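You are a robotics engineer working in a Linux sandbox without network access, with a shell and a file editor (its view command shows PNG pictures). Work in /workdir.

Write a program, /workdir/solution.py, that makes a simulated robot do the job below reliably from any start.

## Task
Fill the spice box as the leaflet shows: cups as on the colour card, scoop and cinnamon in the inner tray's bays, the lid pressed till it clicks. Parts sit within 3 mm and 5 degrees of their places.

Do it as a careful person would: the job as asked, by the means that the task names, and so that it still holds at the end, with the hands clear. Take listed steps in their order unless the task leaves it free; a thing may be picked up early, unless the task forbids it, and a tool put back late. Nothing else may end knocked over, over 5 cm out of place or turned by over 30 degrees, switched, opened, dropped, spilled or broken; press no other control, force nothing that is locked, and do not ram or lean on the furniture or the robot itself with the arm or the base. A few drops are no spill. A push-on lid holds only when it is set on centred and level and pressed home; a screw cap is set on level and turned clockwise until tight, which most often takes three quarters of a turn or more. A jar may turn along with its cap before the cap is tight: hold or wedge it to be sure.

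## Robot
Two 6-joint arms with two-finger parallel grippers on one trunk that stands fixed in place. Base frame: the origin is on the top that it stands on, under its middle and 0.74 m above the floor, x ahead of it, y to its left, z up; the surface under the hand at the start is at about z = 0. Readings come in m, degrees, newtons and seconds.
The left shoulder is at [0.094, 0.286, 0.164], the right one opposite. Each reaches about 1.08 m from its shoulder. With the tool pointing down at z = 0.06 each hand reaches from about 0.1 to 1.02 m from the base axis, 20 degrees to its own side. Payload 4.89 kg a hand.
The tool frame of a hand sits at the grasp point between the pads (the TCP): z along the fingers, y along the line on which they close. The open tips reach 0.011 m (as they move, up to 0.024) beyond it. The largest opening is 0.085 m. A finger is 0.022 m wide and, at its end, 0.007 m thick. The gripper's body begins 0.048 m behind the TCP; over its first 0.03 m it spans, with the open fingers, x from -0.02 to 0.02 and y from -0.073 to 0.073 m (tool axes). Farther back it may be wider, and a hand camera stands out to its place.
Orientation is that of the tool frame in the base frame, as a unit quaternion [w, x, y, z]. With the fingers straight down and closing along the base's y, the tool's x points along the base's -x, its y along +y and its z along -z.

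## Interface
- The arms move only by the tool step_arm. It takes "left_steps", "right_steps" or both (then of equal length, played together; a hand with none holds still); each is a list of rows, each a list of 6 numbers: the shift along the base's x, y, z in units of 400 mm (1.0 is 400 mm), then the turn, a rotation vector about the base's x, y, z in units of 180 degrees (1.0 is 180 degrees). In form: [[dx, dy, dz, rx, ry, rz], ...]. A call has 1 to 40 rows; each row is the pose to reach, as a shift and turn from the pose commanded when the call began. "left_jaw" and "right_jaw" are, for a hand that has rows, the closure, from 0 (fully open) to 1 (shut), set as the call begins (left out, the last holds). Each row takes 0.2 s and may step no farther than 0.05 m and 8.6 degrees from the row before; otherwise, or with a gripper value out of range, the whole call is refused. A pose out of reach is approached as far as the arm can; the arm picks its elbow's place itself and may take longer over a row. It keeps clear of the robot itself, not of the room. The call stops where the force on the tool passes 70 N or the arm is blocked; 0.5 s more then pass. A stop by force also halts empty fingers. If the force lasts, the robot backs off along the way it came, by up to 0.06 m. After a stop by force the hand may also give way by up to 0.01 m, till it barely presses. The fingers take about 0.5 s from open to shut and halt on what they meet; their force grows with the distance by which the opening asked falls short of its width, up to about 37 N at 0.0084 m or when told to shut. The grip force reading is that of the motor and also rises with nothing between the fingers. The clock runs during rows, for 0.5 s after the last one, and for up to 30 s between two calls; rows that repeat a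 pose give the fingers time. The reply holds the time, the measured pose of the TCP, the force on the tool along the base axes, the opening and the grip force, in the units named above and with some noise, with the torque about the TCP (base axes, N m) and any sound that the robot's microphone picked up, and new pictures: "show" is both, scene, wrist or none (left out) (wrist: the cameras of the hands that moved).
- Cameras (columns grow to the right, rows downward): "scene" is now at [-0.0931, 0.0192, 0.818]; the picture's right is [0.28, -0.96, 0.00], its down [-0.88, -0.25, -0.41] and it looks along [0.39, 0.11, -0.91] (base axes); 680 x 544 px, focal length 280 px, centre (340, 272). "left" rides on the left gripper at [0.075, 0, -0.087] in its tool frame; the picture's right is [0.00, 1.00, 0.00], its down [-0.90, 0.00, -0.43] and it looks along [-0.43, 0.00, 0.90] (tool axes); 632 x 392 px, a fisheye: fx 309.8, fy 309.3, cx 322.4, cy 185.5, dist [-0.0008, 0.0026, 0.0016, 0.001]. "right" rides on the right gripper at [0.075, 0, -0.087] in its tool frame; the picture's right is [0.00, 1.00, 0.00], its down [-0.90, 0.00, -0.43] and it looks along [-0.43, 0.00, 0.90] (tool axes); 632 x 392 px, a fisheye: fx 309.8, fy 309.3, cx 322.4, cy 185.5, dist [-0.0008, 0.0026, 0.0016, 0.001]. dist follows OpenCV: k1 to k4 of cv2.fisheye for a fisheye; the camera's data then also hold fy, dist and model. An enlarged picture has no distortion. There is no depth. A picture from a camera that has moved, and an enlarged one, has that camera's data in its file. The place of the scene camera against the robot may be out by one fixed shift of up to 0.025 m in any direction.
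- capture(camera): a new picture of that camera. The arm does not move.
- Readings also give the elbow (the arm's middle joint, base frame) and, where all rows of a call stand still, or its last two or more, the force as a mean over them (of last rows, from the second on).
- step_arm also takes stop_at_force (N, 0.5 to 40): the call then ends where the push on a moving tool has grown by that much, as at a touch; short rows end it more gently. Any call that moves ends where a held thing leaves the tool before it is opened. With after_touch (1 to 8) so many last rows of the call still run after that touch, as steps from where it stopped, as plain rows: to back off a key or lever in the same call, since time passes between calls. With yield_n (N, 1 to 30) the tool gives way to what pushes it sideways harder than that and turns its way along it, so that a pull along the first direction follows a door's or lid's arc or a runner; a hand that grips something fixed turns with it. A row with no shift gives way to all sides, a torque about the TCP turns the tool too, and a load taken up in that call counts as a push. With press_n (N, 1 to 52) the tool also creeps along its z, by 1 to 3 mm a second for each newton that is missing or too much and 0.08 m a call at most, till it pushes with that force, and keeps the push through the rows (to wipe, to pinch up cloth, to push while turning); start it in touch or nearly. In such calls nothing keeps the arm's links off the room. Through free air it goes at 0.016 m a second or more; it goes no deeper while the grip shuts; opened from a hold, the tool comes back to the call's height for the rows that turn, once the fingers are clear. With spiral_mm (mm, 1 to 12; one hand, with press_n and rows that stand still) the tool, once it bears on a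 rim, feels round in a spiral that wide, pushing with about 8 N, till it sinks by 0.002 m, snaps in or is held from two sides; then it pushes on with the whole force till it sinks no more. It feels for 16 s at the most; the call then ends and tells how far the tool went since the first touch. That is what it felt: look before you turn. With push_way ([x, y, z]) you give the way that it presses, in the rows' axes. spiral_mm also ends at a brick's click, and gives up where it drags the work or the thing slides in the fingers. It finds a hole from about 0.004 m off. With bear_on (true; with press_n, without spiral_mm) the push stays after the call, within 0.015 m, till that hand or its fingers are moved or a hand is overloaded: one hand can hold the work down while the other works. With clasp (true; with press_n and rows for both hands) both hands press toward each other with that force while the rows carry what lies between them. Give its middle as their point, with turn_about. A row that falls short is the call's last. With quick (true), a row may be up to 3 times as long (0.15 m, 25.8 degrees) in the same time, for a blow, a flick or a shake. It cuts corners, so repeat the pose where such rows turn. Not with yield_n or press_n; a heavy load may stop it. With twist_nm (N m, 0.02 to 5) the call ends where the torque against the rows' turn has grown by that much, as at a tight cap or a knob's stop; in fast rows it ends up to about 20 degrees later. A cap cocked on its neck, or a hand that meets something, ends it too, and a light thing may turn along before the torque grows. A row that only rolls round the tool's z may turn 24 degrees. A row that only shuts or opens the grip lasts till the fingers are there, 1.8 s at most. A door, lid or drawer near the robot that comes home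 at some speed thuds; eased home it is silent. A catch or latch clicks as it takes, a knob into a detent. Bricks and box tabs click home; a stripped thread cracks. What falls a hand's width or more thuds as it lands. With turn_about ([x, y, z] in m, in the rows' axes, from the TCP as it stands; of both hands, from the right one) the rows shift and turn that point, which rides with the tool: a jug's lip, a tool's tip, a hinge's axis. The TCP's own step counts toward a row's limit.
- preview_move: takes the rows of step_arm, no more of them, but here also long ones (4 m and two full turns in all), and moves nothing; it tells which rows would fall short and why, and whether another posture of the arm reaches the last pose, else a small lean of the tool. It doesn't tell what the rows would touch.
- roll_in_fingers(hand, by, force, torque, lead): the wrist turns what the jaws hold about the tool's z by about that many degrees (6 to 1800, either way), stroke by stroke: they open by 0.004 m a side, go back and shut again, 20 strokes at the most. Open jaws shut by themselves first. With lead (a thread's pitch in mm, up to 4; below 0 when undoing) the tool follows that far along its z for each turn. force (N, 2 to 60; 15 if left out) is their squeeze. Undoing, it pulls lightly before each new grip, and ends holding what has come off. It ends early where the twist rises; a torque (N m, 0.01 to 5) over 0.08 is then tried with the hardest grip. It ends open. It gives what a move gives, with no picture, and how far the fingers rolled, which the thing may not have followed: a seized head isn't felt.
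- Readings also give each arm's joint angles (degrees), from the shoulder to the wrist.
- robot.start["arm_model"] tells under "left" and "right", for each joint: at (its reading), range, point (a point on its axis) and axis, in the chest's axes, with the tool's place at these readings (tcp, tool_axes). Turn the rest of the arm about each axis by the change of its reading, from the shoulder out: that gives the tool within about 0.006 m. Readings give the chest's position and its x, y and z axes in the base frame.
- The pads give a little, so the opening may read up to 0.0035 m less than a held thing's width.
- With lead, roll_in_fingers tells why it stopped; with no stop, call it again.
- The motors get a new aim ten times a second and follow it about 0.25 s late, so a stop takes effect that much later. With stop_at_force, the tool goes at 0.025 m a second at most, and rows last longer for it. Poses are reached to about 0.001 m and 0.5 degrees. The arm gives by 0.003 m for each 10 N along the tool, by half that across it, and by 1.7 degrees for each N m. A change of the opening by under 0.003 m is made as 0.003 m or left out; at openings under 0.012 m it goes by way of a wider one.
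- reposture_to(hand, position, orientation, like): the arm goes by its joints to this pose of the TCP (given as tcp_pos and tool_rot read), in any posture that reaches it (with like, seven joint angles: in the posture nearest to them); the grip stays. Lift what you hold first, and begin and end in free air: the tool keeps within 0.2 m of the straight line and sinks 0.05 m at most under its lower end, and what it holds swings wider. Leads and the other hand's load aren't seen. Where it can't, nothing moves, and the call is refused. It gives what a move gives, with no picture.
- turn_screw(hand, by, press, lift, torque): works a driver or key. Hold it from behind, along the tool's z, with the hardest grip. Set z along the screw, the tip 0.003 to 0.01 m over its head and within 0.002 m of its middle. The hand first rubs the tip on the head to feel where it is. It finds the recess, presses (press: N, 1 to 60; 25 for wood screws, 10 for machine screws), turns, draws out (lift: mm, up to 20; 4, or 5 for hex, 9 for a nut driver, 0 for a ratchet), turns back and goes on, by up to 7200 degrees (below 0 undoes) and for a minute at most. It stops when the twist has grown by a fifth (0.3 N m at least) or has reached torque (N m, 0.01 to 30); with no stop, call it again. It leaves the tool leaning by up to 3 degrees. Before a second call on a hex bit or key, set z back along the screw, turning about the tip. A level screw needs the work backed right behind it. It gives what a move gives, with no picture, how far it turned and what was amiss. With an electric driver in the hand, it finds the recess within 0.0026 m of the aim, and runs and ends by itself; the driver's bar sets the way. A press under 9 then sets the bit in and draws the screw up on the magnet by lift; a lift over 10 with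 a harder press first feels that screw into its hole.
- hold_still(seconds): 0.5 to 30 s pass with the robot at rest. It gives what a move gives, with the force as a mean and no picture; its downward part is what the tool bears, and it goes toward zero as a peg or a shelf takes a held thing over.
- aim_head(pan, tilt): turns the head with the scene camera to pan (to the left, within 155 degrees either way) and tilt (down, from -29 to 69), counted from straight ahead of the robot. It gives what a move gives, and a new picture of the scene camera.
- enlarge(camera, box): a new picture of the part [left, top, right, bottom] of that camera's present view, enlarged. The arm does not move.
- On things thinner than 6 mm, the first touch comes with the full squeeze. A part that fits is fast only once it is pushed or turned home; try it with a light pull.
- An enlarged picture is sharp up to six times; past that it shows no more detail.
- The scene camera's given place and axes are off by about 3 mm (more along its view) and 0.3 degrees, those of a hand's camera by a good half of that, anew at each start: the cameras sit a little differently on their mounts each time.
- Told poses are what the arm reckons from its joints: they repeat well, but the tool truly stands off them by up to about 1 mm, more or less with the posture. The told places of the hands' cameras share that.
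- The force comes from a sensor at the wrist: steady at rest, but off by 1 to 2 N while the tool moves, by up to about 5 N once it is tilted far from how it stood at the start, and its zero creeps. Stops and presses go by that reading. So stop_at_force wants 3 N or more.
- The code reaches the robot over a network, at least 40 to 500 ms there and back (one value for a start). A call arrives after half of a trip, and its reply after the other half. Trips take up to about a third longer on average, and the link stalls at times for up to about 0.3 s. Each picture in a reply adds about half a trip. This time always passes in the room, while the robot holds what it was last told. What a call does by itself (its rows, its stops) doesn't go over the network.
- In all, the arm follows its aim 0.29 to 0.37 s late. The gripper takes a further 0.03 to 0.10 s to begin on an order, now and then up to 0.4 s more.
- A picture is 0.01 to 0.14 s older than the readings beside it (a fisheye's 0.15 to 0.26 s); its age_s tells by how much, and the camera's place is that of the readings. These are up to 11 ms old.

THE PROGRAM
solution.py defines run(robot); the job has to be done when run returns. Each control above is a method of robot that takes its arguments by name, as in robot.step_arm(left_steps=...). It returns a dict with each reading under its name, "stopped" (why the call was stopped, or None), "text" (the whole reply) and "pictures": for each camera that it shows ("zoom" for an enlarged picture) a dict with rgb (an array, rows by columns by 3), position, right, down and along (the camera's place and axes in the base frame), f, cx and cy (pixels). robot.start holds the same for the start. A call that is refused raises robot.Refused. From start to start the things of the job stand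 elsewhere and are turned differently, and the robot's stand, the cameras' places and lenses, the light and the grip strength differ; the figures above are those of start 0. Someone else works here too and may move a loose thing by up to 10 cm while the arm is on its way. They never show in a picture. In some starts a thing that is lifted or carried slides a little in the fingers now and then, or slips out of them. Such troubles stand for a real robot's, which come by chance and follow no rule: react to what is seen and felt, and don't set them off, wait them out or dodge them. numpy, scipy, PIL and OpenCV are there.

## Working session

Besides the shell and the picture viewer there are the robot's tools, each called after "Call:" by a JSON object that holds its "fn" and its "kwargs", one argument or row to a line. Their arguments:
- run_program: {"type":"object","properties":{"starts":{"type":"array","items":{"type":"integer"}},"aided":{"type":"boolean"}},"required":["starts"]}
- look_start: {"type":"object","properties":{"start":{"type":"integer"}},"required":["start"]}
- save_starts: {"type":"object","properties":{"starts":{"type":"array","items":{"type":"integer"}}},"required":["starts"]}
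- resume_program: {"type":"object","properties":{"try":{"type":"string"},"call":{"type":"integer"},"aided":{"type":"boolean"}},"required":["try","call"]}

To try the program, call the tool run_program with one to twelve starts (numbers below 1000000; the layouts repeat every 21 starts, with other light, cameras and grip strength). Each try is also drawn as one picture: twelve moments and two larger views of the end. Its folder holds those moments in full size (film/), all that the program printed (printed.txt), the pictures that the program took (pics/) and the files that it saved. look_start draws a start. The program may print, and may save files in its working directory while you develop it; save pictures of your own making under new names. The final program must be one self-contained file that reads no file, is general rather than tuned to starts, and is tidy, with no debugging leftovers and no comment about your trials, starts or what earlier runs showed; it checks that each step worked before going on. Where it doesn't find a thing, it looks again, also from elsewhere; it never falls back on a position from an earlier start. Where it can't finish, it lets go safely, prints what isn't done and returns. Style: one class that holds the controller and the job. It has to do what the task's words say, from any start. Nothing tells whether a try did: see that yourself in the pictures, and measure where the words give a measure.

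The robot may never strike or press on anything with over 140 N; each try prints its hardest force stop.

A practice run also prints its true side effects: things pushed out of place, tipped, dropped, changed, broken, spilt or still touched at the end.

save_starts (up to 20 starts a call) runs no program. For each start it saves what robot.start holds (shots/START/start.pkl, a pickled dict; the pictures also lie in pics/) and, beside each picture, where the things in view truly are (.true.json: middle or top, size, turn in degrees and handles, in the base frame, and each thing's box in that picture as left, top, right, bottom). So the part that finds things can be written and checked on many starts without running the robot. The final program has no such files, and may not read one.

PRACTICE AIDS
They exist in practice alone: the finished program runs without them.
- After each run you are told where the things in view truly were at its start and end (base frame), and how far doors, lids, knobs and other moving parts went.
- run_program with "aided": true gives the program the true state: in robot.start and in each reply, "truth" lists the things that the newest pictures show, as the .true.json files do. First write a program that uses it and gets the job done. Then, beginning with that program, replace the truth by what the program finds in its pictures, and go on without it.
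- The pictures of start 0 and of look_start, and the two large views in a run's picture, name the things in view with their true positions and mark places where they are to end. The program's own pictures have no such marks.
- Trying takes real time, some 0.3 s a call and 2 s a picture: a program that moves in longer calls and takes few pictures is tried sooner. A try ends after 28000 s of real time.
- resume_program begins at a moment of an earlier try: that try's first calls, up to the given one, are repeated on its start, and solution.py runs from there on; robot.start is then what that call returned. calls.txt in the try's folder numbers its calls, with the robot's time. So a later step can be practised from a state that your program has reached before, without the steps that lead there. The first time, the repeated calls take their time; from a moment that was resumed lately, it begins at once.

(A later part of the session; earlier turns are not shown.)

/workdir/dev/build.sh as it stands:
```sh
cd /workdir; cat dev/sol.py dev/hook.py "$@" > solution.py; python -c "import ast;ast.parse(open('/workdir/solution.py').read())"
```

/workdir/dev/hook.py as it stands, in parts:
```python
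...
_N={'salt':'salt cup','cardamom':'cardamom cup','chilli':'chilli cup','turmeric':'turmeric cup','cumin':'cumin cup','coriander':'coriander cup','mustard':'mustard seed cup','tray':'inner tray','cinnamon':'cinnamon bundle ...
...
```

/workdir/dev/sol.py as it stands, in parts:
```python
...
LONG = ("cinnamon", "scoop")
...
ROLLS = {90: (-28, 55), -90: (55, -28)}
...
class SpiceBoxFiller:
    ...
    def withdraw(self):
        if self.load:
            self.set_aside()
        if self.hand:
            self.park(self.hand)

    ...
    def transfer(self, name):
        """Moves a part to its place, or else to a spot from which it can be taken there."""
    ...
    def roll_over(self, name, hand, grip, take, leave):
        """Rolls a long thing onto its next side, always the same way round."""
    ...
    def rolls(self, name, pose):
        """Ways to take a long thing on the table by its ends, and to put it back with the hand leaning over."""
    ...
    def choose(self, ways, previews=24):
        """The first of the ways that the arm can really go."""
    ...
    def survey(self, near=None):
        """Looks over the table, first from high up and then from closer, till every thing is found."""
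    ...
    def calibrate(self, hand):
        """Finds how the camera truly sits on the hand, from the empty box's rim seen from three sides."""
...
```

Call:
{"fn": "run_program", "kwargs": {
  "starts": [1008,1010,1013,1016,1020,1023,1024,1027],
  "aided": true
}}

```text
start 1008: the program ran to its end; ended at 376 s after 219 calls; force stops 0; side effects: none; picture: runs/035_start1008/film.png
truly, at the start (base frame, m): spice box middle [0.273, 0.119, 0.037], turned -95.0 degrees; salt cup middle [0.455, 0.379, 0.019], turned 13.0 degrees; turmeric cup middle [0.44, 0.511, 0.019], turned 155.0 degrees; chilli cup middle [0.466, 0.179, 0.019], turned -10.0 degrees; cardamom cup middle [0.294, 0.419, 0.019], turned -36.0 degrees; mustard seed cup middle [0.466, 0.278, 0.019], turned 59.0 degrees; coriander cup middle [0.251, 0.31, 0.019], turned -68.0 degrees; cumin cup middle [0.111, 0.28, 0.019], turned 176.0 degrees; inner tray middle [0.175, -0.142, 0.014], turned 11.0 degrees; spice scoop middle [0.479, -0.249, 0.007], turned 157.0 degrees; cinnamon bundle middle [0.424, -0.153, 0.009], turned -165.0 degrees; spice box lid middle [0.473, 0.01, 0.02], turned -90.0 degrees; spice box leaflet middle [0.662, 0.347, 0.133], turned -89.0 degrees; colour card middle [0.682, -0.035, 0.124], turned -90.0 degrees
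truly, at the end (base frame, m): spice box middle [0.273, 0.119, 0.037], turned -95.0 degrees; salt cup middle [0.455, 0.379, 0.019], turned 13.0 degrees; turmeric cup middle [0.44, 0.511, 0.019], turned 155.0 degrees; chilli cup middle [0.466, 0.179, 0.019], turned -10.0 degrees; cardamom cup middle [0.294, 0.419, 0.019], turned -36.0 degrees; mustard seed cup middle [0.466, 0.278, 0.019], turned 59.0 degrees; coriander cup middle [0.251, 0.31, 0.019], turned -68.0 degrees; cumin cup middle [0.111, 0.28, 0.019], turned 176.0 degrees; inner tray middle [0.175, -0.142, 0.014], turned 11.0 degrees; spice scoop middle [0.479, -0.249, 0.007], turned 157.0 degrees; cinnamon bundle middle [0.425, -0.158, 0.009], turned -166.0 degrees; spice box lid middle [0.473, 0.01, 0.02], turned -90.0 degrees
L R118cin R118cin R0
END  {}

start 1010: the program ran to its end; ended at 201 s after 126 calls; force stops 0; side effects: none; picture: runs/035_start1010/film.png
truly, at the start (base frame, m): spice box middle [0.206, 0.13, 0.037], turned 168.0 degrees; salt cup middle [0.39, 0.125, 0.019], turned -56.0 degrees; turmeric cup middle [0.292, 0.566, 0.019], turned -151.0 degrees; chilli cup middle [0.439, 0.248, 0.019], turned 149.0 degrees; cardamom cup middle [0.388, 0.457, 0.019], turned 83.0 degrees; mustard seed cup middle [0.31, 0.362, 0.019], turned 167.0 degrees; coriander cup middle [0.21, 0.349, 0.019], turned -106.0 degrees; cumin cup middle [0.216, 0.464, 0.019], turned 110.0 degrees; inner tray middle [0.176, -0.117, 0.014], turned 85.0 degrees; spice scoop middle [0.238, -0.351, 0.007], turned -44.0 degrees; cinnamon bundle middle [0.398, -0.24, 0.009], turned -16.0 degrees; spice box lid middle [0.456, -0.043, 0.02], turned -92.0 degrees; colour card middle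 [0.682, -0.085, 0.124], turned -90.0 degrees; spice box leaflet middle [0.64, 0.294, 0.133], turned -87.0 degrees
truly, at the end (base frame, m): spice box middle [0.206, 0.13, 0.037], turned 168.0 degrees; salt cup middle [0.39, 0.125, 0.019], turned -56.0 degrees; turmeric cup middle [0.292, 0.566, 0.019], turned -151.0 degrees; chilli cup middle [0.439, 0.248, 0.019], turned 149.0 degrees; cardamom cup middle [0.388, 0.457, 0.019], turned 83.0 degrees; mustard seed cup middle [0.31, 0.362, 0.019], turned 167.0 degrees; coriander cup middle [0.21, 0.349, 0.019], turned -106.0 degrees; cumin cup middle [0.216, 0.464, 0.019], turned 110.0 degrees; inner tray middle [0.176, -0.117, 0.014], turned 85.0 degrees; spice scoop middle [0.238, -0.351, 0.007], turned -44.0 degrees; cinnamon bundle middle [0.477, -0.239, 0.009], turned -15.0 degrees; spice box lid middle [0.456, -0.043, 0.02], turned -92.0 degrees
L R0
END  {}

start 1013: the program ran to its end; ended at 426 s after 291 calls; force stops 0; side effects: none; picture: runs/035_start1013/film.png
truly, at the start (base frame, m): spice box middle [0.298, 0.05, 0.037], turned -90.0 degrees; salt cup middle [0.078, 0.087, 0.019], turned -34.0 degrees; turmeric cup middle [0.252, 0.278, 0.019], turned 89.0 degrees; chilli cup middle [0.435, 0.359, 0.019], turned 65.0 degrees; cardamom cup middle [0.09, 0.213, 0.019], turned 92.0 degrees; mustard seed cup middle [0.344, 0.46, 0.019], turned 124.0 degrees; coriander cup middle [0.37, 0.24, 0.019], turned 155.0 degrees; cumin cup middle [0.444, 0.058, 0.019], turned -3.0 degrees; inner tray middle [0.275, -0.192, 0.014], turned -89.0 degrees; spice scoop middle [0.246, -0.389, 0.007], turned -149.0 degrees; cinnamon bundle middle [0.129, -0.055, 0.009], turned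 149.0 degrees; spice box lid middle [0.473, -0.09, 0.02], turned -90.0 degrees; colour card middle [0.678, -0.037, 0.124], turned -90.0 degrees; spice box leaflet middle [0.611, 0.341, 0.133], turned -84.0 degrees
truly, at the end (base frame, m): spice box middle [0.298, 0.05, 0.037], turned -90.0 degrees; salt cup middle [0.078, 0.087, 0.019], turned -34.0 degrees; turmeric cup middle [0.252, 0.278, 0.019], turned 89.0 degrees; chilli cup middle [0.435, 0.359, 0.019], turned 65.0 degrees; cardamom cup middle [0.09, 0.213, 0.019], turned 92.0 degrees; mustard seed cup middle [0.344, 0.46, 0.019], turned 124.0 degrees; coriander cup middle [0.37, 0.24, 0.019], turned 155.0 degrees; cumin cup middle [0.444, 0.058, 0.019], turned -3.0 degrees; inner tray middle [0.275, -0.192, 0.014], turned -89.0 degrees; spice scoop middle [0.246, -0.389, 0.007], turned -149.0 degrees; cinnamon bundle middle [0.358, -0.321, 0.009], turned -178.0 degrees; spice box lid middle [0.473, -0.09, 0.02], turned -90.0 degrees
L S0 S0 R118cin R118cin R0
END  {}

start 1016: the program ran to its end; ended at 313 s after 257 calls; force stops 0; side effects: none; picture: runs/035_start1016/film.png
truly, at the start (base frame, m): spice box middle [0.204, 0.045, 0.037], turned 84.0 degrees; salt cup middle [0.276, 0.202, 0.019], turned 176.0 degrees; turmeric cup middle [0.416, 0.473, 0.019], turned 67.0 degrees; chilli cup middle [0.332, 0.348, 0.019], turned -125.0 degrees; cardamom cup middle [0.197, 0.374, 0.019], turned 39.0 degrees; mustard seed cup middle [0.45, 0.143, 0.019], turned 154.0 degrees; coriander cup middle [0.111, 0.215, 0.019], turned 50.0 degrees; cumin cup middle [0.456, 0.302, 0.019], turned 17.0 degrees; inner tray middle [0.201, -0.209, 0.014], turned -13.0 degrees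; spice scoop middle [0.184, -0.391, 0.007], turned 49.0 degrees; cinnamon bundle middle [0.471, -0.331, 0.009], turned 61.0 degrees; spice box lid middle [0.446, -0.113, 0.02], turned -91.0 degrees; colour card middle [0.682, -0.085, 0.124], turned -90.0 degrees; spice box leaflet middle [0.641, 0.291, 0.133], turned -86.0 degrees
truly, at the end (base frame, m): spice box middle [0.204, 0.045, 0.037], turned 84.0 degrees; salt cup middle [0.276, 0.202, 0.019], turned 176.0 degrees; turmeric cup middle [0.416, 0.473, 0.019], turned 67.0 degrees; chilli cup middle [0.332, 0.348, 0.019], turned -125.0 degrees; cardamom cup middle [0.197, 0.374, 0.019], turned 39.0 degrees; mustard seed cup middle [0.45, 0.143, 0.019], turned 154.0 degrees; coriander cup middle [0.111, 0.215, 0.019], turned 50.0 degrees; cumin cup middle [0.456, 0.302, 0.019], turned 17.0 degrees; inner tray middle [0.201, -0.209, 0.014], turned -13.0 degrees; spice scoop middle [0.184, -0.391, 0.007], turned 49.0 degrees; cinnamon bundle middle [0.401, -0.329, 0.009], turned 24.0 degrees; spice box lid middle [0.446, -0.113, 0.02], turned -91.0 degrees
L S0 R118cin R118cin R0
END  {}

start 1020: the program ran to its end; ended at 255 s after 173 calls; force stops 0; side effects: none; picture: runs/035_start1020/film.png
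truly, at the start (base frame, m): spice box middle [0.292, 0.077, 0.037], turned -88.0 degrees; salt cup middle [0.484, 0.256, 0.019], turned 39.0 degrees; turmeric cup middle [0.377, 0.347, 0.019], turned 79.0 degrees; chilli cup middle [0.391, 0.229, 0.019], turned -100.0 degrees; cardamom cup middle [0.478, 0.486, 0.019], turned 0.0 degrees; mustard seed cup middle [0.236, 0.551, 0.019], turned 13.0 degrees; coriander cup middle [0.287, 0.412, 0.019], turned 110.0 degrees; cumin cup middle [0.077, 0.14, 0.019], turned 8.0 degrees; inner tray middle [0.161, -0.127, 0.014], turned -2.0 degrees; spice scoop middle [0.306, -0.224, 0.007], turned -137.0 degrees; cinnamon bundle middle [0.21, -0.279, 0.009], turned -41.0 degrees; spice box lid middle [0.473, -0.04, 0.02], turned -90.0 degrees; colour card middle [0.682, -0.085, 0.124], turned -90.0 degrees; spice box leaflet middle [0.662, 0.311, 0.133], turned -88.0 degrees
truly, at the end (base frame, m): spice box middle [0.292, 0.077, 0.037], turned -88.0 degrees; salt cup middle [0.484, 0.256, 0.019], turned 39.0 degrees; turmeric cup middle [0.377, 0.347, 0.019], turned 79.0 degrees; chilli cup middle [0.391, 0.229, 0.019], turned -100.0 degrees; cardamom cup middle [0.478, 0.486, 0.019], turned 0.0 degrees; mustard seed cup middle [0.236, 0.551, 0.019], turned 13.0 degrees; coriander cup middle [0.287, 0.412, 0.019], turned 110.0 degrees; cumin cup middle [0.077, 0.14, 0.019], turned 8.0 degrees; inner tray middle [0.161, -0.127, 0.014], turned -2.0 degrees; spice scoop middle [0.306, -0.224, 0.007], turned -137.0 degrees; cinnamon bundle middle [0.353, -0.416, 0.009], turned 31.0 degrees; spice box lid middle [0.473, -0.04, 0.02], turned -90.0 degrees
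L S0 R0
END  {}

start 1023: the program ran to its end; ended at 360 s after 257 calls; force stops 0; side effects: none; picture: runs/035_start1023/film.png
truly, at the start (base frame, m): spice box middle [0.237, 0.152, 0.037], turned -91.0 degrees; salt cup middle [0.195, 0.31, 0.019], turned -118.0 degrees; turmeric cup middle [0.312, 0.522, 0.019], turned -26.0 degrees; chilli cup middle [0.196, 0.402, 0.019], turned 127.0 degrees; cardamom cup middle [0.373, 0.614, 0.019], turned -74.0 degrees; mustard seed cup middle [0.289, 0.385, 0.019], turned -152.0 degrees; coriander cup middle [0.427, 0.312, 0.019], turned 119.0 degrees; cumin cup middle [0.173, 0.51, 0.019], turned -105.0 degrees; inner tray middle [0.192, -0.095, 0.014], turned 173.0 degrees; spice scoop middle [0.043, -0.258, 0.007], turned 179.0 degrees; cinnamon bundle middle [0.283, -0.28, 0.009], turned 150.0 degrees; spice box lid middle [0.423, 0.01, 0.02], turned -90.0 degrees; colour card middle [0.632, -0.035, 0.124], turned -90.0 degrees
truly, at the end (base frame, m): spice box middle [0.237, 0.152, 0.037], turned -91.0 degrees; salt cup middle [0.195, 0.31, 0.019], turned -118.0 degrees; turmeric cup middle [0.312, 0.522, 0.019], turned -26.0 degrees; chilli cup middle [0.196, 0.402, 0.019], turned 127.0 degrees; cardamom cup middle [0.373, 0.614, 0.019], turned -74.0 degrees; mustard seed cup middle [0.289, 0.385, 0.019], turned -152.0 degrees; coriander cup middle [0.427, 0.312, 0.019], turned 119.0 degrees; cumin cup middle [0.173, 0.51, 0.019], turned -105.0 degrees; inner tray middle [0.192, -0.095, 0.014], turned 173.0 degrees; spice scoop middle [0.043, -0.258, 0.007], turned 179.0 degrees; cinnamon bundle middle [0.338, -0.295, 0.009], turned -147.0 degrees; spice box lid middle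 [0.423, 0.01, 0.02], turned -90.0 degrees
L S0 R118cin R118cin R0
END  {}

start 1024: the program ran to its end; ended at 340 s after 264 calls; force stops 0; side effects: none; picture: runs/035_start1024/film.png
truly, at the start (base frame, m): spice box middle [0.28, 0.027, 0.037], turned -101.0 degrees; salt cup middle [0.35, 0.196, 0.019], turned 26.0 degrees; turmeric cup middle [0.355, 0.385, 0.019], turned -62.0 degrees; chilli cup middle [0.347, 0.277, 0.019], turned 90.0 degrees; cardamom cup middle [0.235, 0.43, 0.019], turned -27.0 degrees; mustard seed cup middle [0.409, 0.508, 0.019], turned -16.0 degrees; coriander cup middle [0.193, 0.336, 0.019], turned 24.0 degrees; cumin cup middle [0.462, 0.116, 0.019], turned 52.0 degrees; inner tray middle [0.242, -0.212, 0.014], turned -20.0 degrees; spice scoop middle [0.22, -0.411, 0.007], turned 23.0 degrees; cinnamon bundle middle [0.196, -0.501, 0.009], turned -94.0 degrees; spice box lid middle [0.473, -0.14, 0.02], turned -90.0 degrees; colour card middle [0.682, -0.185, 0.124], turned -90.0 degrees; spice box leaflet middle [0.646, 0.207, 0.133], turned -96.0 degrees
truly, at the end (base frame, m): spice box middle [0.28, 0.027, 0.037], turned -101.0 degrees; salt cup middle [0.35, 0.196, 0.019], turned 26.0 degrees; turmeric cup middle [0.355, 0.385, 0.019], turned -62.0 degrees; chilli cup middle [0.347, 0.277, 0.019], turned 90.0 degrees; cardamom cup middle [0.235, 0.43, 0.019], turned -27.0 degrees; mustard seed cup middle [0.409, 0.508, 0.019], turned -16.0 degrees; coriander cup middle [0.193, 0.336, 0.019], turned 24.0 degrees; cumin cup middle [0.462, 0.116, 0.019], turned 52.0 degrees; inner tray middle [0.242, -0.212, 0.014], turned -20.0 degrees; spice scoop middle [0.22, -0.411, 0.007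], turned 23.0 degrees; cinnamon bundle middle [0.347, -0.425, 0.009], turned -23.0 degrees; spice box lid middle [0.473, -0.14, 0.02], turned -90.0 degrees; colour card middle [0.682, -0.185, 0.124], turned -90.0 degrees
L S0 R118cin R118cin R0
END  {}

start 1027: the program ran to its end; ended at 320 s after 247 calls; force stops 0; side effects: none; picture: runs/035_start1027/film.png
truly, at the start (base frame, m): spice box middle [0.221, 0.022, 0.037], turned -166.0 degrees; salt cup middle [0.293, 0.349, 0.019], turned 130.0 degrees; turmeric cup middle [0.052, 0.229, 0.019], turned 160.0 degrees; chilli cup middle [0.449, 0.329, 0.019], turned -34.0 degrees; cardamom cup middle [0.05, 0.116, 0.019], turned -155.0 degrees; mustard seed cup middle [0.447, 0.192, 0.019], turned -146.0 degrees; coriander cup middle [0.433, 0.07, 0.019], turned 117.0 degrees; cumin cup middle [0.395, 0.447, 0.019], turned -164.0 degrees; inner tray middle [0.151, -0.237, 0.014], turned -112.0 degrees; spice scoop middle [0.391, -0.372, 0.007], turned -122.0 degrees; cinnamon bundle middle [0.264, -0.469, 0.009], turned -125.0 degrees; spice box lid middle [0.469, -0.203, 0.02], turned -90.0 degrees; colour card middle [0.682, -0.185, 0.124], turned -90.0 degrees; spice box leaflet middle [0.634, 0.227, 0.133], turned -92.0 degrees
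truly, at the end (base frame, m): spice box middle [0.221, 0.022, 0.037], turned -166.0 degrees; salt cup middle [0.293, 0.349, 0.019], turned 130.0 degrees; turmeric cup middle [0.052, 0.229, 0.019], turned 160.0 degrees; chilli cup middle [0.449, 0.329, 0.019], turned -34.0 degrees; cardamom cup middle [0.05, 0.116, 0.019], turned -155.0 degrees; mustard seed cup middle [0.447, 0.192, 0.019], turned -146.0 degrees; coriander cup middle [0.433, 0.07, 0.019], turned 117.0 degrees; cumin cup middle [0.395, 0.447, 0.019], turned -164.0 degrees; inner tray middle [0.151, -0.237, 0.014], turned -112.0 degrees; spice scoop middle [0.391, -0.372, 0.007], turned -122.0 degrees; cinnamon bundle middle [0.322, -0.298, 0.009], turned -159.0 degrees; spice box lid middle [0.469, -0.203, 0.02], turned -90.0 degrees; colour card middle [0.682, -0.185, 0.124], turned -90.0 degrees
L S0 R118cin R118cin R0
END  {}
```

```bash
cd /workdir; grep -c blocked runs/035_*/log.txt | tr '\n' ' '; echo; sed -n '/ROLL/,$p' runs/035_start1020/log.txt | cut -c1-190 | head; echo; grep -E "PICK|to \[|ROLL|LOCATED|FAILED|picked F|JUMP" runs/035_start1013/log.txt | cut -c1-170 | head -20; grep -h "SHORT" runs/035_*/log.txt | head
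```

```text
runs/035_start1008/log.txt:0 runs/035_start1010/log.txt:0 runs/035_start1013/log.txt:0 runs/035_start1016/log.txt:0 runs/035_start1020/log.txt:0 runs/035_start1023/log.txt:0 runs/035_start1024/log.txt:0 runs/035_start1027/log.txt:0 
 147  211.8 ROLL [0.3212 -0.3407 0.0253 119 -28] [0.3142 -0.3282 0.0245 119 55]
 147  211.8 PICK cinnamon right w 0.072 [0.3212 -0.3407 0.0253 119 -28]
 148  211.8   JUMP cinnamon bundle [0.318, -0.336, 0.009] 29.0 -> [0.352, -0.413, 0.009] 30.0 tilt 0
 150  219.4   fit #48 pick cinnamon [0.3255 -0.3342 -0.0000 30 -0] q 0.00 d(6.8 2.0 -0.0 0.6 -0.0 0.0) err(-27.5 81.8 -0.0 -1.3deg)
 150  219.4   picked False w 0.084 dz 34.5
 150  219.4 LOCATE cinnamon
 167  241.2   fallen cinnamon views #52 54 q 0.83 [0.3524 -0.4166 0.0022 30 4] q 0.28 [0.1726 -0.0970 0.0042 178 -1] found
 172  251.3   fit #54 check_cinnamon cinnamon [0.3535 -0.4163 0.0002 31 0] q 0.92 d(1.0 0.3 0.2 1.0 0.0 0.0) err(0.5 -0.3 0.2 -0.3deg)
 172  251.3   LOCATED cinnamon [0.3524 -0.4166 0.0000 30 0] roll 0  true ([0.353, -0.416, 0.009], 31.0, 0)

  92  126.4   LOCATED cinnamon [0.1303 -0.0552 0.0000 149 0] roll 0  true ([0.129, -0.055, 0.009], 149.0, 0)
  99  126.4 PICK cinnamon right w 0.02 [0.1303 -0.0552 0.0263 149 0]
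 100  126.4   JUMP cinnamon bundle [0.129, -0.055, 0.009] 149.0 -> [0.151, -0.103, 0.009] 149.0 tilt 0
 102  135.6   picked False w 0.0325 dz 45.3
 124  167.7   LOCATED cinnamon [0.1521 -0.1035 0.0000 149 0] roll 0  true ([0.151, -0.103, 0.009], 149.0, 0)
 135  174.4 PICK cinnamon right w 0.072 [0.1521 -0.1035 0.0220 59 0]
 144  191.9   to [0.3600 -0.3200 0.0220 99 0] spot
 174  239.9   LOCATED cinnamon [0.3597 -0.3206 0.0000 9 0] roll 0  true ([0.36, -0.321, 0.009], -171.0, 0)
 182  247.8 ROLL [0.3605 -0.3258 0.0253 99 -28] [0.3584 -0.3116 0.0245 99 55]
 182  247.8 PICK cinnamon right w 0.072 [0.3605 -0.3258 0.0253 99 -28]
 217  306.4   LOCATED cinnamon [0.3586 -0.3205 0.0000 7 0] roll 0 UPTURNED cinnamon true ([0.358, -0.32, 0.007], -173.0, 118)
 219  306.4 ROLL [0.3593 -0.3256 0.0253 97 -28] [0.3574 -0.3114 0.0245 97 55]
 219  306.4 PICK cinnamon right w 0.072 [0.3593 -0.3256 0.0253 97 -28]
 254  365.2   LOCATED cinnamon [0.3576 -0.3221 0.0000 3 0] roll 0 UPTURNED cinnamon true ([0.358, -0.324, 0.007], -177.0, 118)
 256  365.2 ROLL [0.3578 -0.3274 0.0253 93 -28] [0.3571 -0.3130 0.0245 93 55]
 256  365.2 PICK cinnamon right w 0.072 [0.3578 -0.3274 0.0253 93 -28]
 290  422.1   LOCATED cinnamon [0.3591 -0.3204 0.0000 2 0] roll 0  true ([0.358, -0.321, 0.009], -178.0, 0)
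```

```bash
cd /workdir; cat > dev/drill5.py <<'E'

# ---- dev: rolls the upright cinnamon (a short roll first) and scoop over and on, till they are upright again
_Dev=Dev
class Dev(_Dev):
    def run(s):
        s.survey(); s.calibrate('left'); s.calibrate('right'); full=dict(ROLLS)
        for n in LONG:
            res=[n[:4]]; force=True
            try:
                for k in range(10):
                    if force: s.upturned[n]=n
                    ROLLS.update({90:(-15,46),-90:(46,-15)} if force and n=='cinnamon' else full)
                    if n not in s.upturned: break
                    if way:=s.choose(s.rolls(n,s.places[n])): s.roll_over(n,*way); a='R'; force=s.true[_N[n]]['tilt']<5 and force
                    else: s.transfer(n); a='S'
                    res.append('%s%d%s'%(a,s.true[_N[n]]['tilt'],s.upturned.get(n,'')[:3]))
            except RuntimeError as e: res.append('FAIL %s'%e)
            print(' '.join(res))
        s.withdraw()
    def score(s): return ''
E
sh dev/build.sh dev/drill5.py
```

```text
(no output)
```

Call:
{"fn": "run_program", "kwargs": {
  "starts": [1009,1012,1015,1018,1021,1026],
  "aided": true
}}

```text
start 1009: the program ran to its end; ended at 775 s after 557 calls; force stops 1, the hardest at 70 N; side effects: none; picture: runs/036_start1009/film.png
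truly, at the start (base frame, m): spice box middle [0.146, 0.198, 0.037], turned -31.0 degrees; salt cup middle [0.359, 0.276, 0.019], turned 93.0 degrees; turmeric cup middle [0.345, 0.111, 0.019], turned 1.0 degrees; chilli cup middle [0.463, 0.123, 0.019], turned -93.0 degrees; cardamom cup middle [0.188, 0.574, 0.019], turned -144.0 degrees; mustard seed cup middle [0.244, 0.386, 0.019], turned -146.0 degrees; coriander cup middle [0.417, 0.411, 0.019], turned 98.0 degrees; cumin cup middle [0.402, 0.545, 0.019], turned 5.0 degrees; inner tray middle [0.216, -0.086, 0.014], turned 53.0 degrees; spice scoop middle [0.447, -0.227, 0.007], turned -93.0 degrees; cinnamon bundle middle [0.24, -0.274, 0.009], turned -57.0 degrees; spice box lid middle [0.458, -0.038, 0.02], turned -90.0 degrees; colour card middle [0.677, -0.161, 0.124], turned -90.0 degrees; spice box leaflet middle [0.639, 0.289, 0.133], turned -88.0 degrees
truly, at the end (base frame, m): spice box middle [0.146, 0.198, 0.037], turned -31.0 degrees; salt cup middle [0.359, 0.276, 0.019], turned 93.0 degrees; turmeric cup middle [0.345, 0.111, 0.019], turned 1.0 degrees; chilli cup middle [0.463, 0.123, 0.019], turned -93.0 degrees; cardamom cup middle [0.188, 0.574, 0.019], turned -144.0 degrees; mustard seed cup middle [0.244, 0.386, 0.019], turned -146.0 degrees; coriander cup middle [0.417, 0.411, 0.019], turned 98.0 degrees; cumin cup middle [0.402, 0.545, 0.019], turned 5.0 degrees; inner tray middle [0.216, -0.086, 0.014], turned 53.0 degrees; spice scoop middle [0.383, -0.306, 0.007], turned 165.0 degrees; cinnamon bundle middle [0.302, -0.246, 0.009], turned 14.0 degrees; spice box lid middle [0.458, -0.038, 0.02], turned -90.0 degrees; colour card middle [0.677, -0.161, 0.124], turned -90.0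 degrees
cinn S0 R62inv R118cin R118cin R0
scoo S0 S0 R72any R179any R72any S72any S0
END  {}

start 1012: the program ran to its end; ended at 637 s after 472 calls; force stops 0; side effects: none; picture: runs/036_start1012/film.png
truly, at the start (base frame, m): spice box middle [0.298, 0.1, 0.037], turned -90.0 degrees; salt cup middle [0.294, 0.276, 0.019], turned 70.0 degrees; turmeric cup middle [0.257, 0.591, 0.019], turned -16.0 degrees; chilli cup middle [0.421, 0.422, 0.019], turned -140.0 degrees; cardamom cup middle [0.445, 0.283, 0.019], turned -105.0 degrees; mustard seed cup middle [0.31, 0.434, 0.019], turned -102.0 degrees; coriander cup middle [0.196, 0.332, 0.019], turned 116.0 degrees; cumin cup middle [0.143, 0.199, 0.019], turned 125.0 degrees; inner tray middle [0.206, -0.146, 0.014], turned 175.0 degrees; spice scoop middle [0.251, -0.312, 0.007], turned 100.0 degrees; cinnamon bundle middle [0.515, -0.26, 0.009], turned -24.0 degrees; spice box lid middle [0.447, -0.089, 0.02], turned -94.0 degrees; colour card middle [0.682, -0.085, 0.124], turned -90.0 degrees; spice box leaflet middle [0.644, 0.299, 0.133], turned -85.0 degrees
truly, at the end (base frame, m): spice box middle [0.298, 0.1, 0.037], turned -90.0 degrees; salt cup middle [0.294, 0.276, 0.019], turned 70.0 degrees; turmeric cup middle [0.257, 0.591, 0.019], turned -16.0 degrees; chilli cup middle [0.421, 0.422, 0.019], turned -140.0 degrees; cardamom cup middle [0.445, 0.283, 0.019], turned -105.0 degrees; mustard seed cup middle [0.31, 0.434, 0.019], turned -102.0 degrees; coriander cup middle [0.196, 0.332, 0.019], turned 116.0 degrees; cumin cup middle [0.143, 0.199, 0.019], turned 125.0 degrees; inner tray middle [0.206, -0.146, 0.014], turned 175.0 degrees; spice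 scoop middle [0.32, -0.338, 0.007], turned 15.0 degrees; cinnamon bundle middle [0.425, -0.239, 0.009], turned -23.0 degrees; spice box lid middle [0.447, -0.089, 0.02], turned -94.0 degrees
cinn S0 R62inv R118cin R118cin R0
scoo S0 R72any R179any R72any R0
END  {}

start 1015: the program ran to its end; ended at 783 s after 586 calls; force stops 0; side effects: none; picture: runs/036_start1015/film.png
truly, at the start (base frame, m): spice box middle [0.222, 0.11, 0.037], turned 174.0 degrees; salt cup middle [0.44, 0.535, 0.019], turned -162.0 degrees; turmeric cup middle [0.344, 0.559, 0.019], turned 97.0 degrees; chilli cup middle [0.454, 0.426, 0.019], turned -149.0 degrees; cardamom cup middle [0.261, 0.449, 0.019], turned 42.0 degrees; mustard seed cup middle [0.125, 0.263, 0.019], turned 8.0 degrees; coriander cup middle [0.343, 0.287, 0.019], turned -58.0 degrees; cumin cup middle [0.199, 0.348, 0.019], turned -81.0 degrees; inner tray middle [0.459, -0.257, 0.014], turned -101.0 degrees; spice scoop middle [0.191, -0.171, 0.007], turned -35.0 degrees; cinnamon bundle middle [0.175, -0.064, 0.009], turned 122.0 degrees; spice box lid middle [0.453, -0.016, 0.02], turned -99.0 degrees; colour card middle [0.682, -0.035, 0.124], turned -90.0 degrees
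truly, at the end (base frame, m): spice box middle [0.222, 0.11, 0.037], turned 174.0 degrees; salt cup middle [0.44, 0.535, 0.019], turned -162.0 degrees; turmeric cup middle [0.344, 0.559, 0.019], turned 97.0 degrees; chilli cup middle [0.454, 0.426, 0.019], turned -149.0 degrees; cardamom cup middle [0.261, 0.449, 0.019], turned 42.0 degrees; mustard seed cup middle [0.125, 0.263, 0.019], turned 8.0 degrees; coriander cup middle [0.343, 0.287, 0.019], turned -58.0 degrees; cumin cup middle [0.199, 0.348, 0.019], turned -81.0 degrees; inner tray middle [0.459, -0.257, 0.014], turned -101.0 degrees; spice scoop middle [0.249, -0.197, 0.007], turned 18.0 degrees; cinnamon bundle middle [0.304, -0.091, 0.009], turned 154.0 degrees; spice box lid middle [0.453, -0.016, 0.02], turned -99.0 degrees
cinn S0 R62inv S62inv R0
scoo S0 R72any R179any R179any R179any R179any R179any R179any R179any R179any
END  {}

start 1018: the program ran to its end; ended at 979 s after 563 calls; force stops 0; side effects: none; picture: runs/036_start1018/film.png
truly, at the start (base frame, m): spice box middle [0.19, 0.021, 0.037], turned 76.0 degrees; salt cup middle [0.311, 0.38, 0.019], turned 27.0 degrees; turmeric cup middle [0.481, 0.429, 0.019], turned 76.0 degrees; chilli cup middle [0.416, 0.154, 0.019], turned -83.0 degrees; cardamom cup middle [0.198, 0.242, 0.019], turned -176.0 degrees; mustard seed cup middle [0.382, 0.063, 0.019], turned -154.0 degrees; coriander cup middle [0.323, 0.265, 0.019], turned -153.0 degrees; cumin cup middle [0.085, 0.211, 0.019], turned -140.0 degrees; inner tray middle [0.219, -0.214, 0.014], turned 92.0 degrees; spice scoop middle [0.509, -0.323, 0.007], turned -109.0 degrees; cinnamon bundle middle [0.288, -0.507, 0.009], turned 148.0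 degrees; spice box lid middle [0.457, -0.145, 0.02], turned -92.0 degrees; colour card middle [0.682, -0.185, 0.124], turned -90.0 degrees; spice box leaflet middle [0.653, 0.227, 0.133], turned -92.0 degrees
truly, at the end (base frame, m): spice box middle [0.19, 0.021, 0.037], turned 76.0 degrees; salt cup middle [0.311, 0.38, 0.019], turned 27.0 degrees; turmeric cup middle [0.481, 0.429, 0.019], turned 76.0 degrees; chilli cup middle [0.416, 0.154, 0.019], turned -83.0 degrees; cardamom cup middle [0.198, 0.242, 0.019], turned -176.0 degrees; mustard seed cup middle [0.382, 0.063, 0.019], turned -154.0 degrees; coriander cup middle [0.323, 0.265, 0.019], turned -153.0 degrees; cumin cup middle [0.085, 0.211, 0.019], turned -140.0 degrees; inner tray middle [0.219, -0.214, 0.014], turned 92.0 degrees; spice scoop middle [0.423, -0.307, 0.01], turned 37.0 degrees; cinnamon bundle middle [0.341, -0.432, 0.009], turned 175.0 degrees; spice box lid middle [0.457, -0.145, 0.02], turned -92.0 degrees; colour card middle [0.682, -0.185, 0.124], turned -90.0 degrees
cinn S0 R62inv R118cin R0
scoo S0 R72any R179any R72any R72any R72any R72any R72any R72any R72any
END  {}

start 1021: the program ran to its end; ended at 1247 s after 742 calls; force stops 0; side effects: none; picture: runs/036_start1021/film.png
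truly, at the start (base frame, m): spice box middle [0.292, 0.069, 0.037], turned -94.0 degrees; salt cup middle [0.116, 0.096, 0.019], turned -130.0 degrees; turmeric cup middle [0.25, 0.566, 0.019], turned -161.0 degrees; chilli cup middle [0.445, 0.477, 0.019], turned 159.0 degrees; cardamom cup middle [0.382, 0.265, 0.019], turned -107.0 degrees; mustard seed cup middle [0.073, 0.213, 0.019], turned -19.0 degrees; coriander cup middle [0.415, 0.371, 0.019], turned -66.0 degrees; cumin cup middle [0.469, 0.145, 0.019], turned 98.0 degrees; inner tray middle [0.174, -0.156, 0.014], turned -99.0 degrees; spice scoop middle [0.487, -0.287, 0.007], turned 115.0 degrees; cinnamon bundle middle [0.316, -0.183, 0.009], turned -71.0 degrees; spice box lid middle [0.473, -0.04, 0.02], turned -90.0 degrees; spice box leaflet middle [0.649, 0.332, 0.133], turned -89.0 degrees; colour card middle [0.682, -0.085, 0.124], turned -90.0 degrees
truly, at the end (base frame, m): spice box middle [0.292, 0.069, 0.037], turned -94.0 degrees; salt cup middle [0.116, 0.096, 0.019], turned -130.0 degrees; turmeric cup middle [0.25, 0.566, 0.019], turned -161.0 degrees; chilli cup middle [0.445, 0.477, 0.019], turned 159.0 degrees; cardamom cup middle [0.382, 0.265, 0.019], turned -107.0 degrees; mustard seed cup middle [0.073, 0.213, 0.019], turned -19.0 degrees; coriander cup middle [0.415, 0.371, 0.019], turned -66.0 degrees; cumin cup middle [0.469, 0.145, 0.019], turned 98.0 degrees; inner tray middle [0.174, -0.156, 0.014], turned -99.0 degrees; spice scoop middle [0.348, -0.358, 0.007], turned -158.0 degrees; cinnamon bundle middle [0.385, -0.23, 0.009], turned 21.0 degrees; spice box lid middle [0.473, -0.04, 0.02], turned -90.0 degrees
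cinn S0 R0 R62inv S62inv R118cin R118cin R0
scoo S0 R72any R72any R179any R179any R179any S179any R179any S179any R179any
END  {}

start 1026: the program ran to its end; ended at 1014 s after 633 calls; force stops 0; side effects: none; picture: runs/036_start1026/film.png
truly, at the start (base frame, m): spice box middle [0.293, -0.004, 0.037], turned -88.0 degrees; salt cup middle [0.368, 0.222, 0.019], turned 176.0 degrees; turmeric cup middle [0.497, 0.389, 0.019], turned -50.0 degrees; chilli cup middle [0.271, 0.204, 0.019], turned -98.0 degrees; cardamom cup middle [0.459, 0.277, 0.019], turned 169.0 degrees; mustard seed cup middle [0.178, 0.476, 0.019], turned -55.0 degrees; coriander cup middle [0.069, 0.204, 0.019], turned 147.0 degrees; cumin cup middle [0.466, 0.125, 0.019], turned -21.0 degrees; inner tray middle [0.399, -0.45, 0.014], turned 84.0 degrees; spice scoop middle [0.265, -0.154, 0.007], turned -167.0 degrees; cinnamon bundle middle [0.172, -0.191, 0.009], turned 176.0 degrees; spice box lid middle [0.473, -0.14, 0.02], turned -90.0 degrees; colour card middle [0.682, -0.185, 0.124], turned -90.0 degrees; spice box leaflet middle [0.658, 0.201, 0.133], turned -89.0 degrees
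truly, at the end (base frame, m): spice box middle [0.292, 0.024, 0.037], turned -94.0 degrees; salt cup middle [0.368, 0.222, 0.019], turned 176.0 degrees; turmeric cup middle [0.497, 0.389, 0.019], turned -50.0 degrees; chilli cup middle [0.271, 0.204, 0.019], turned -98.0 degrees; cardamom cup middle [0.459, 0.277, 0.019], turned 169.0 degrees; mustard seed cup middle [0.178, 0.476, 0.019], turned -55.0 degrees; coriander cup middle [0.069, 0.204, 0.019], turned 147.0 degrees; cumin cup middle [0.466, 0.125, 0.019], turned -21.0 degrees; inner tray middle [0.399, -0.45, 0.014], turned 84.0 degrees; spice scoop middle [0.297, -0.224, 0.007], turned 17.0 degrees; cinnamon bundle middle [0.357, -0.278, 0.009], turned -143.0 degrees; spice box lid middle [0.473, -0.14, 0.02], turned -90.0 degrees; colour card middle [0.682, -0.185, 0.124], turned -90.0 degrees
cinn S0 R62inv S62inv R118cin R118cin S118cin R0
scoo S0 R72any R72any R179any R179any R72any R0
END  {}
```

```bash
cd /workdir; grep -B8 -A6 -E "passe[sd]|70 N|over 70" runs/036_start1009/log.txt | cut -c1-200 | head -40; echo ======; grep -B8 -A3 "JUMP spice box \[" runs/036_start1026/log.txt | cut -c1-200 | head -50
```

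```text
 466  614.7   fallen scoop views #117 54 q 0.62 [0.3832 -0.2876 0.0048 173 4] q 0.33 [0.1669 -0.0590 0.0100 51 -6] found
 471  647.8   fit #119 check_scoop scoop [0.3829 -0.2881 0.0041 171 4] q 0.29 d(-0.3 -0.5 -0.7 -1.5 0.0 -0.0) err(-0.1 -2.1 11.1 -1.8deg TILT 72)
 471  647.8   LOCATED scoop [0.3832 -0.2876 0.0048 173 4] roll 0 UPTURNED any scoop true ([0.383, -0.286, 0.01], 173.0, 72)
 475  647.8 PICK scoop right w 0.012 [0.3761 -0.2867 0.0351 -7 -4]
 478  652.1   fit #120 pick scoop [0.3905 -0.2887 0.0054 173 4] q 0.50 d(7.3 -1.1 0.6 0.4 -0.0 -0.0) err(7.5 -2.7 12.4 0.2deg TILT 72)
 483  659.1   fit #121 check_load scoop [0.3819 -0.2872 0.0043 172 4] q 0.54 d(-8.6 1.5 -0.5 -0.9 0.0 0.0) err(-1.1 -1.2 11.3 0.2deg TILT 73)
 483  659.1   picked True w 0.0147 dz 0.1
 483  659.1   to [0.4150 -0.2394 0.0307 -7 0] spot
 484  659.1   STOP stopped in row 3 (right hand): the force on the tool passed its limit at 70 [0.3835, -0.2875, 0.0401] [-1.4, -1.7, 8.6] 0.0
 484  660.3 SET ASIDE
 484  660.3   let go [0.3835 -0.2875 0.0401 -7 -4] F [-1.4, -1.7, 8.6] w 0.0
 487  665.9   PLACE FAILED
 487  665.9 LOCATE scoop
 503  678.3   fallen scoop views #125 216 q 0.40 [0.3847 -0.2830 0.0007 174 -4] q 0.30 [0.2202 -0.0943 0.0625 49 6] NOT FOUND
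 503  678.3   fallen scoop views #125 54 q 0.64 [0.3853 -0.2852 0.0038 170 2] q 0.38 [0.3588 -0.2803 0.0024 349 -4] found
======
 412  605.0   LOCATED scoop [0.3014 -0.2187 0.0000 35 0] roll 0  true ([0.301, -0.218, 0.007], 34.0, 0)
 418  611.4   inspect 
 420  611.4 ROLL [0.3046 -0.2231 0.0210 125 -28] [0.2960 -0.2110 0.0203 125 55]
 420  611.4 PICK scoop right w 0.074 [0.3046 -0.2231 0.0210 125 -28]
 423  617.8   fit #107 pick scoop [0.3018 -0.2186 0.0001 33 0] q 0.87 d(0.3 0.1 0.1 -2.2 0.0 0.0) err(0.8 -0.6 0.1 -0.9deg)
 428  626.2   fit #108 check_load scoop [0.3014 -0.2191 0.0000 29 0] q 0.76 d(-0.4 -0.4 0.0 -3.6 0.0 0.0) err(0.4 -1.1 0.0 -4.5deg)
 428  626.2   picked True w 0.0741 dz 0.0
 431  633.9   let go [0.2957 -0.2108 0.0206 125 55] F [-1.7, 1.1, 0.5] w 0.0741
 433  635.9   JUMP spice box [0.293, -0.004, 0.037] -88.0 -> [0.291, 0.003, 0.037] -89.0 tilt 0
 433  639.2 LOCATE scoop
 450  657.6   fallen scoop views #112 216 q 0.40 [0.3035 -0.2213 0.0026 33 -0] q 0.26 [0.3896 -0.3530 0.0988 290 -6] NOT FOUND
 450  657.6   fallen scoop views #112 54 q 0.53 [0.3053 -0.2237 0.0028 39 2] q 0.38 [0.4617 -0.4803 0.0007 84 0] found
--
 560  875.4   LOCATED scoop [0.2962 -0.2209 -0.0011 21 -6] roll -0 UPTURNED any scoop true ([0.294, -0.222, 0.007], 21.0, 179)
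 562  875.4 ROLL [0.2981 -0.2260 0.0210 111 -28] [0.2929 -0.2121 0.0203 111 55]
 562  875.4 PICK scoop right w 0.074 [0.2981 -0.2260 0.0210 111 -28]
 565  882.1   fit #139 pick scoop [0.2967 -0.2229 -0.0019 18 -6] q 0.45 d(0.4 -1.9 -0.8 -2.8 0.0 0.0) err(2.7 -0.9 -0.9 -3.1deg TILT 179)
 570  890.4   fit #140 check_load scoop [0.2955 -0.2229 -0.0011 9 -6] q 0.50 d(-1.2 -0.2 -0.0 -9.0 0.1 0.0) err(1.5 -3.9 -1.1 -8.1deg TILT 179)
 570  890.4   picked True w 0.0704 dz 1.0
 573  896.3   STOP stopped in row 3 (right hand): the force on the tool changed by as much as  [0.2927, -0.2115, 0.0282] [-2.3, 1.2, 0.6] 0.0687
 573  897.7   let go [0.2927 -0.2115 0.0282 111 55] F [-2.3, 1.2, 0.6] w 0.0687
 575  899.7   JUMP spice box [0.291, 0.004, 0.037] -89.0 -> [0.292, 0.024, 0.037] -94.0 tilt 0
 575  902.8 LOCATE scoop
 591  919.5   fallen scoop views #144 216 q 0.41 [0.2968 -0.2254 0.0029 28 -3] q 0.27 [0.0131 -0.0000 0.0461 189 -7] NOT FOUND
 591  919.5   fallen scoop views #144 54 q 0.76 [0.2954 -0.2232 0.0048 22 1] q 0.35 [0.3539 -0.3975 0.0636 84 -2] found
```

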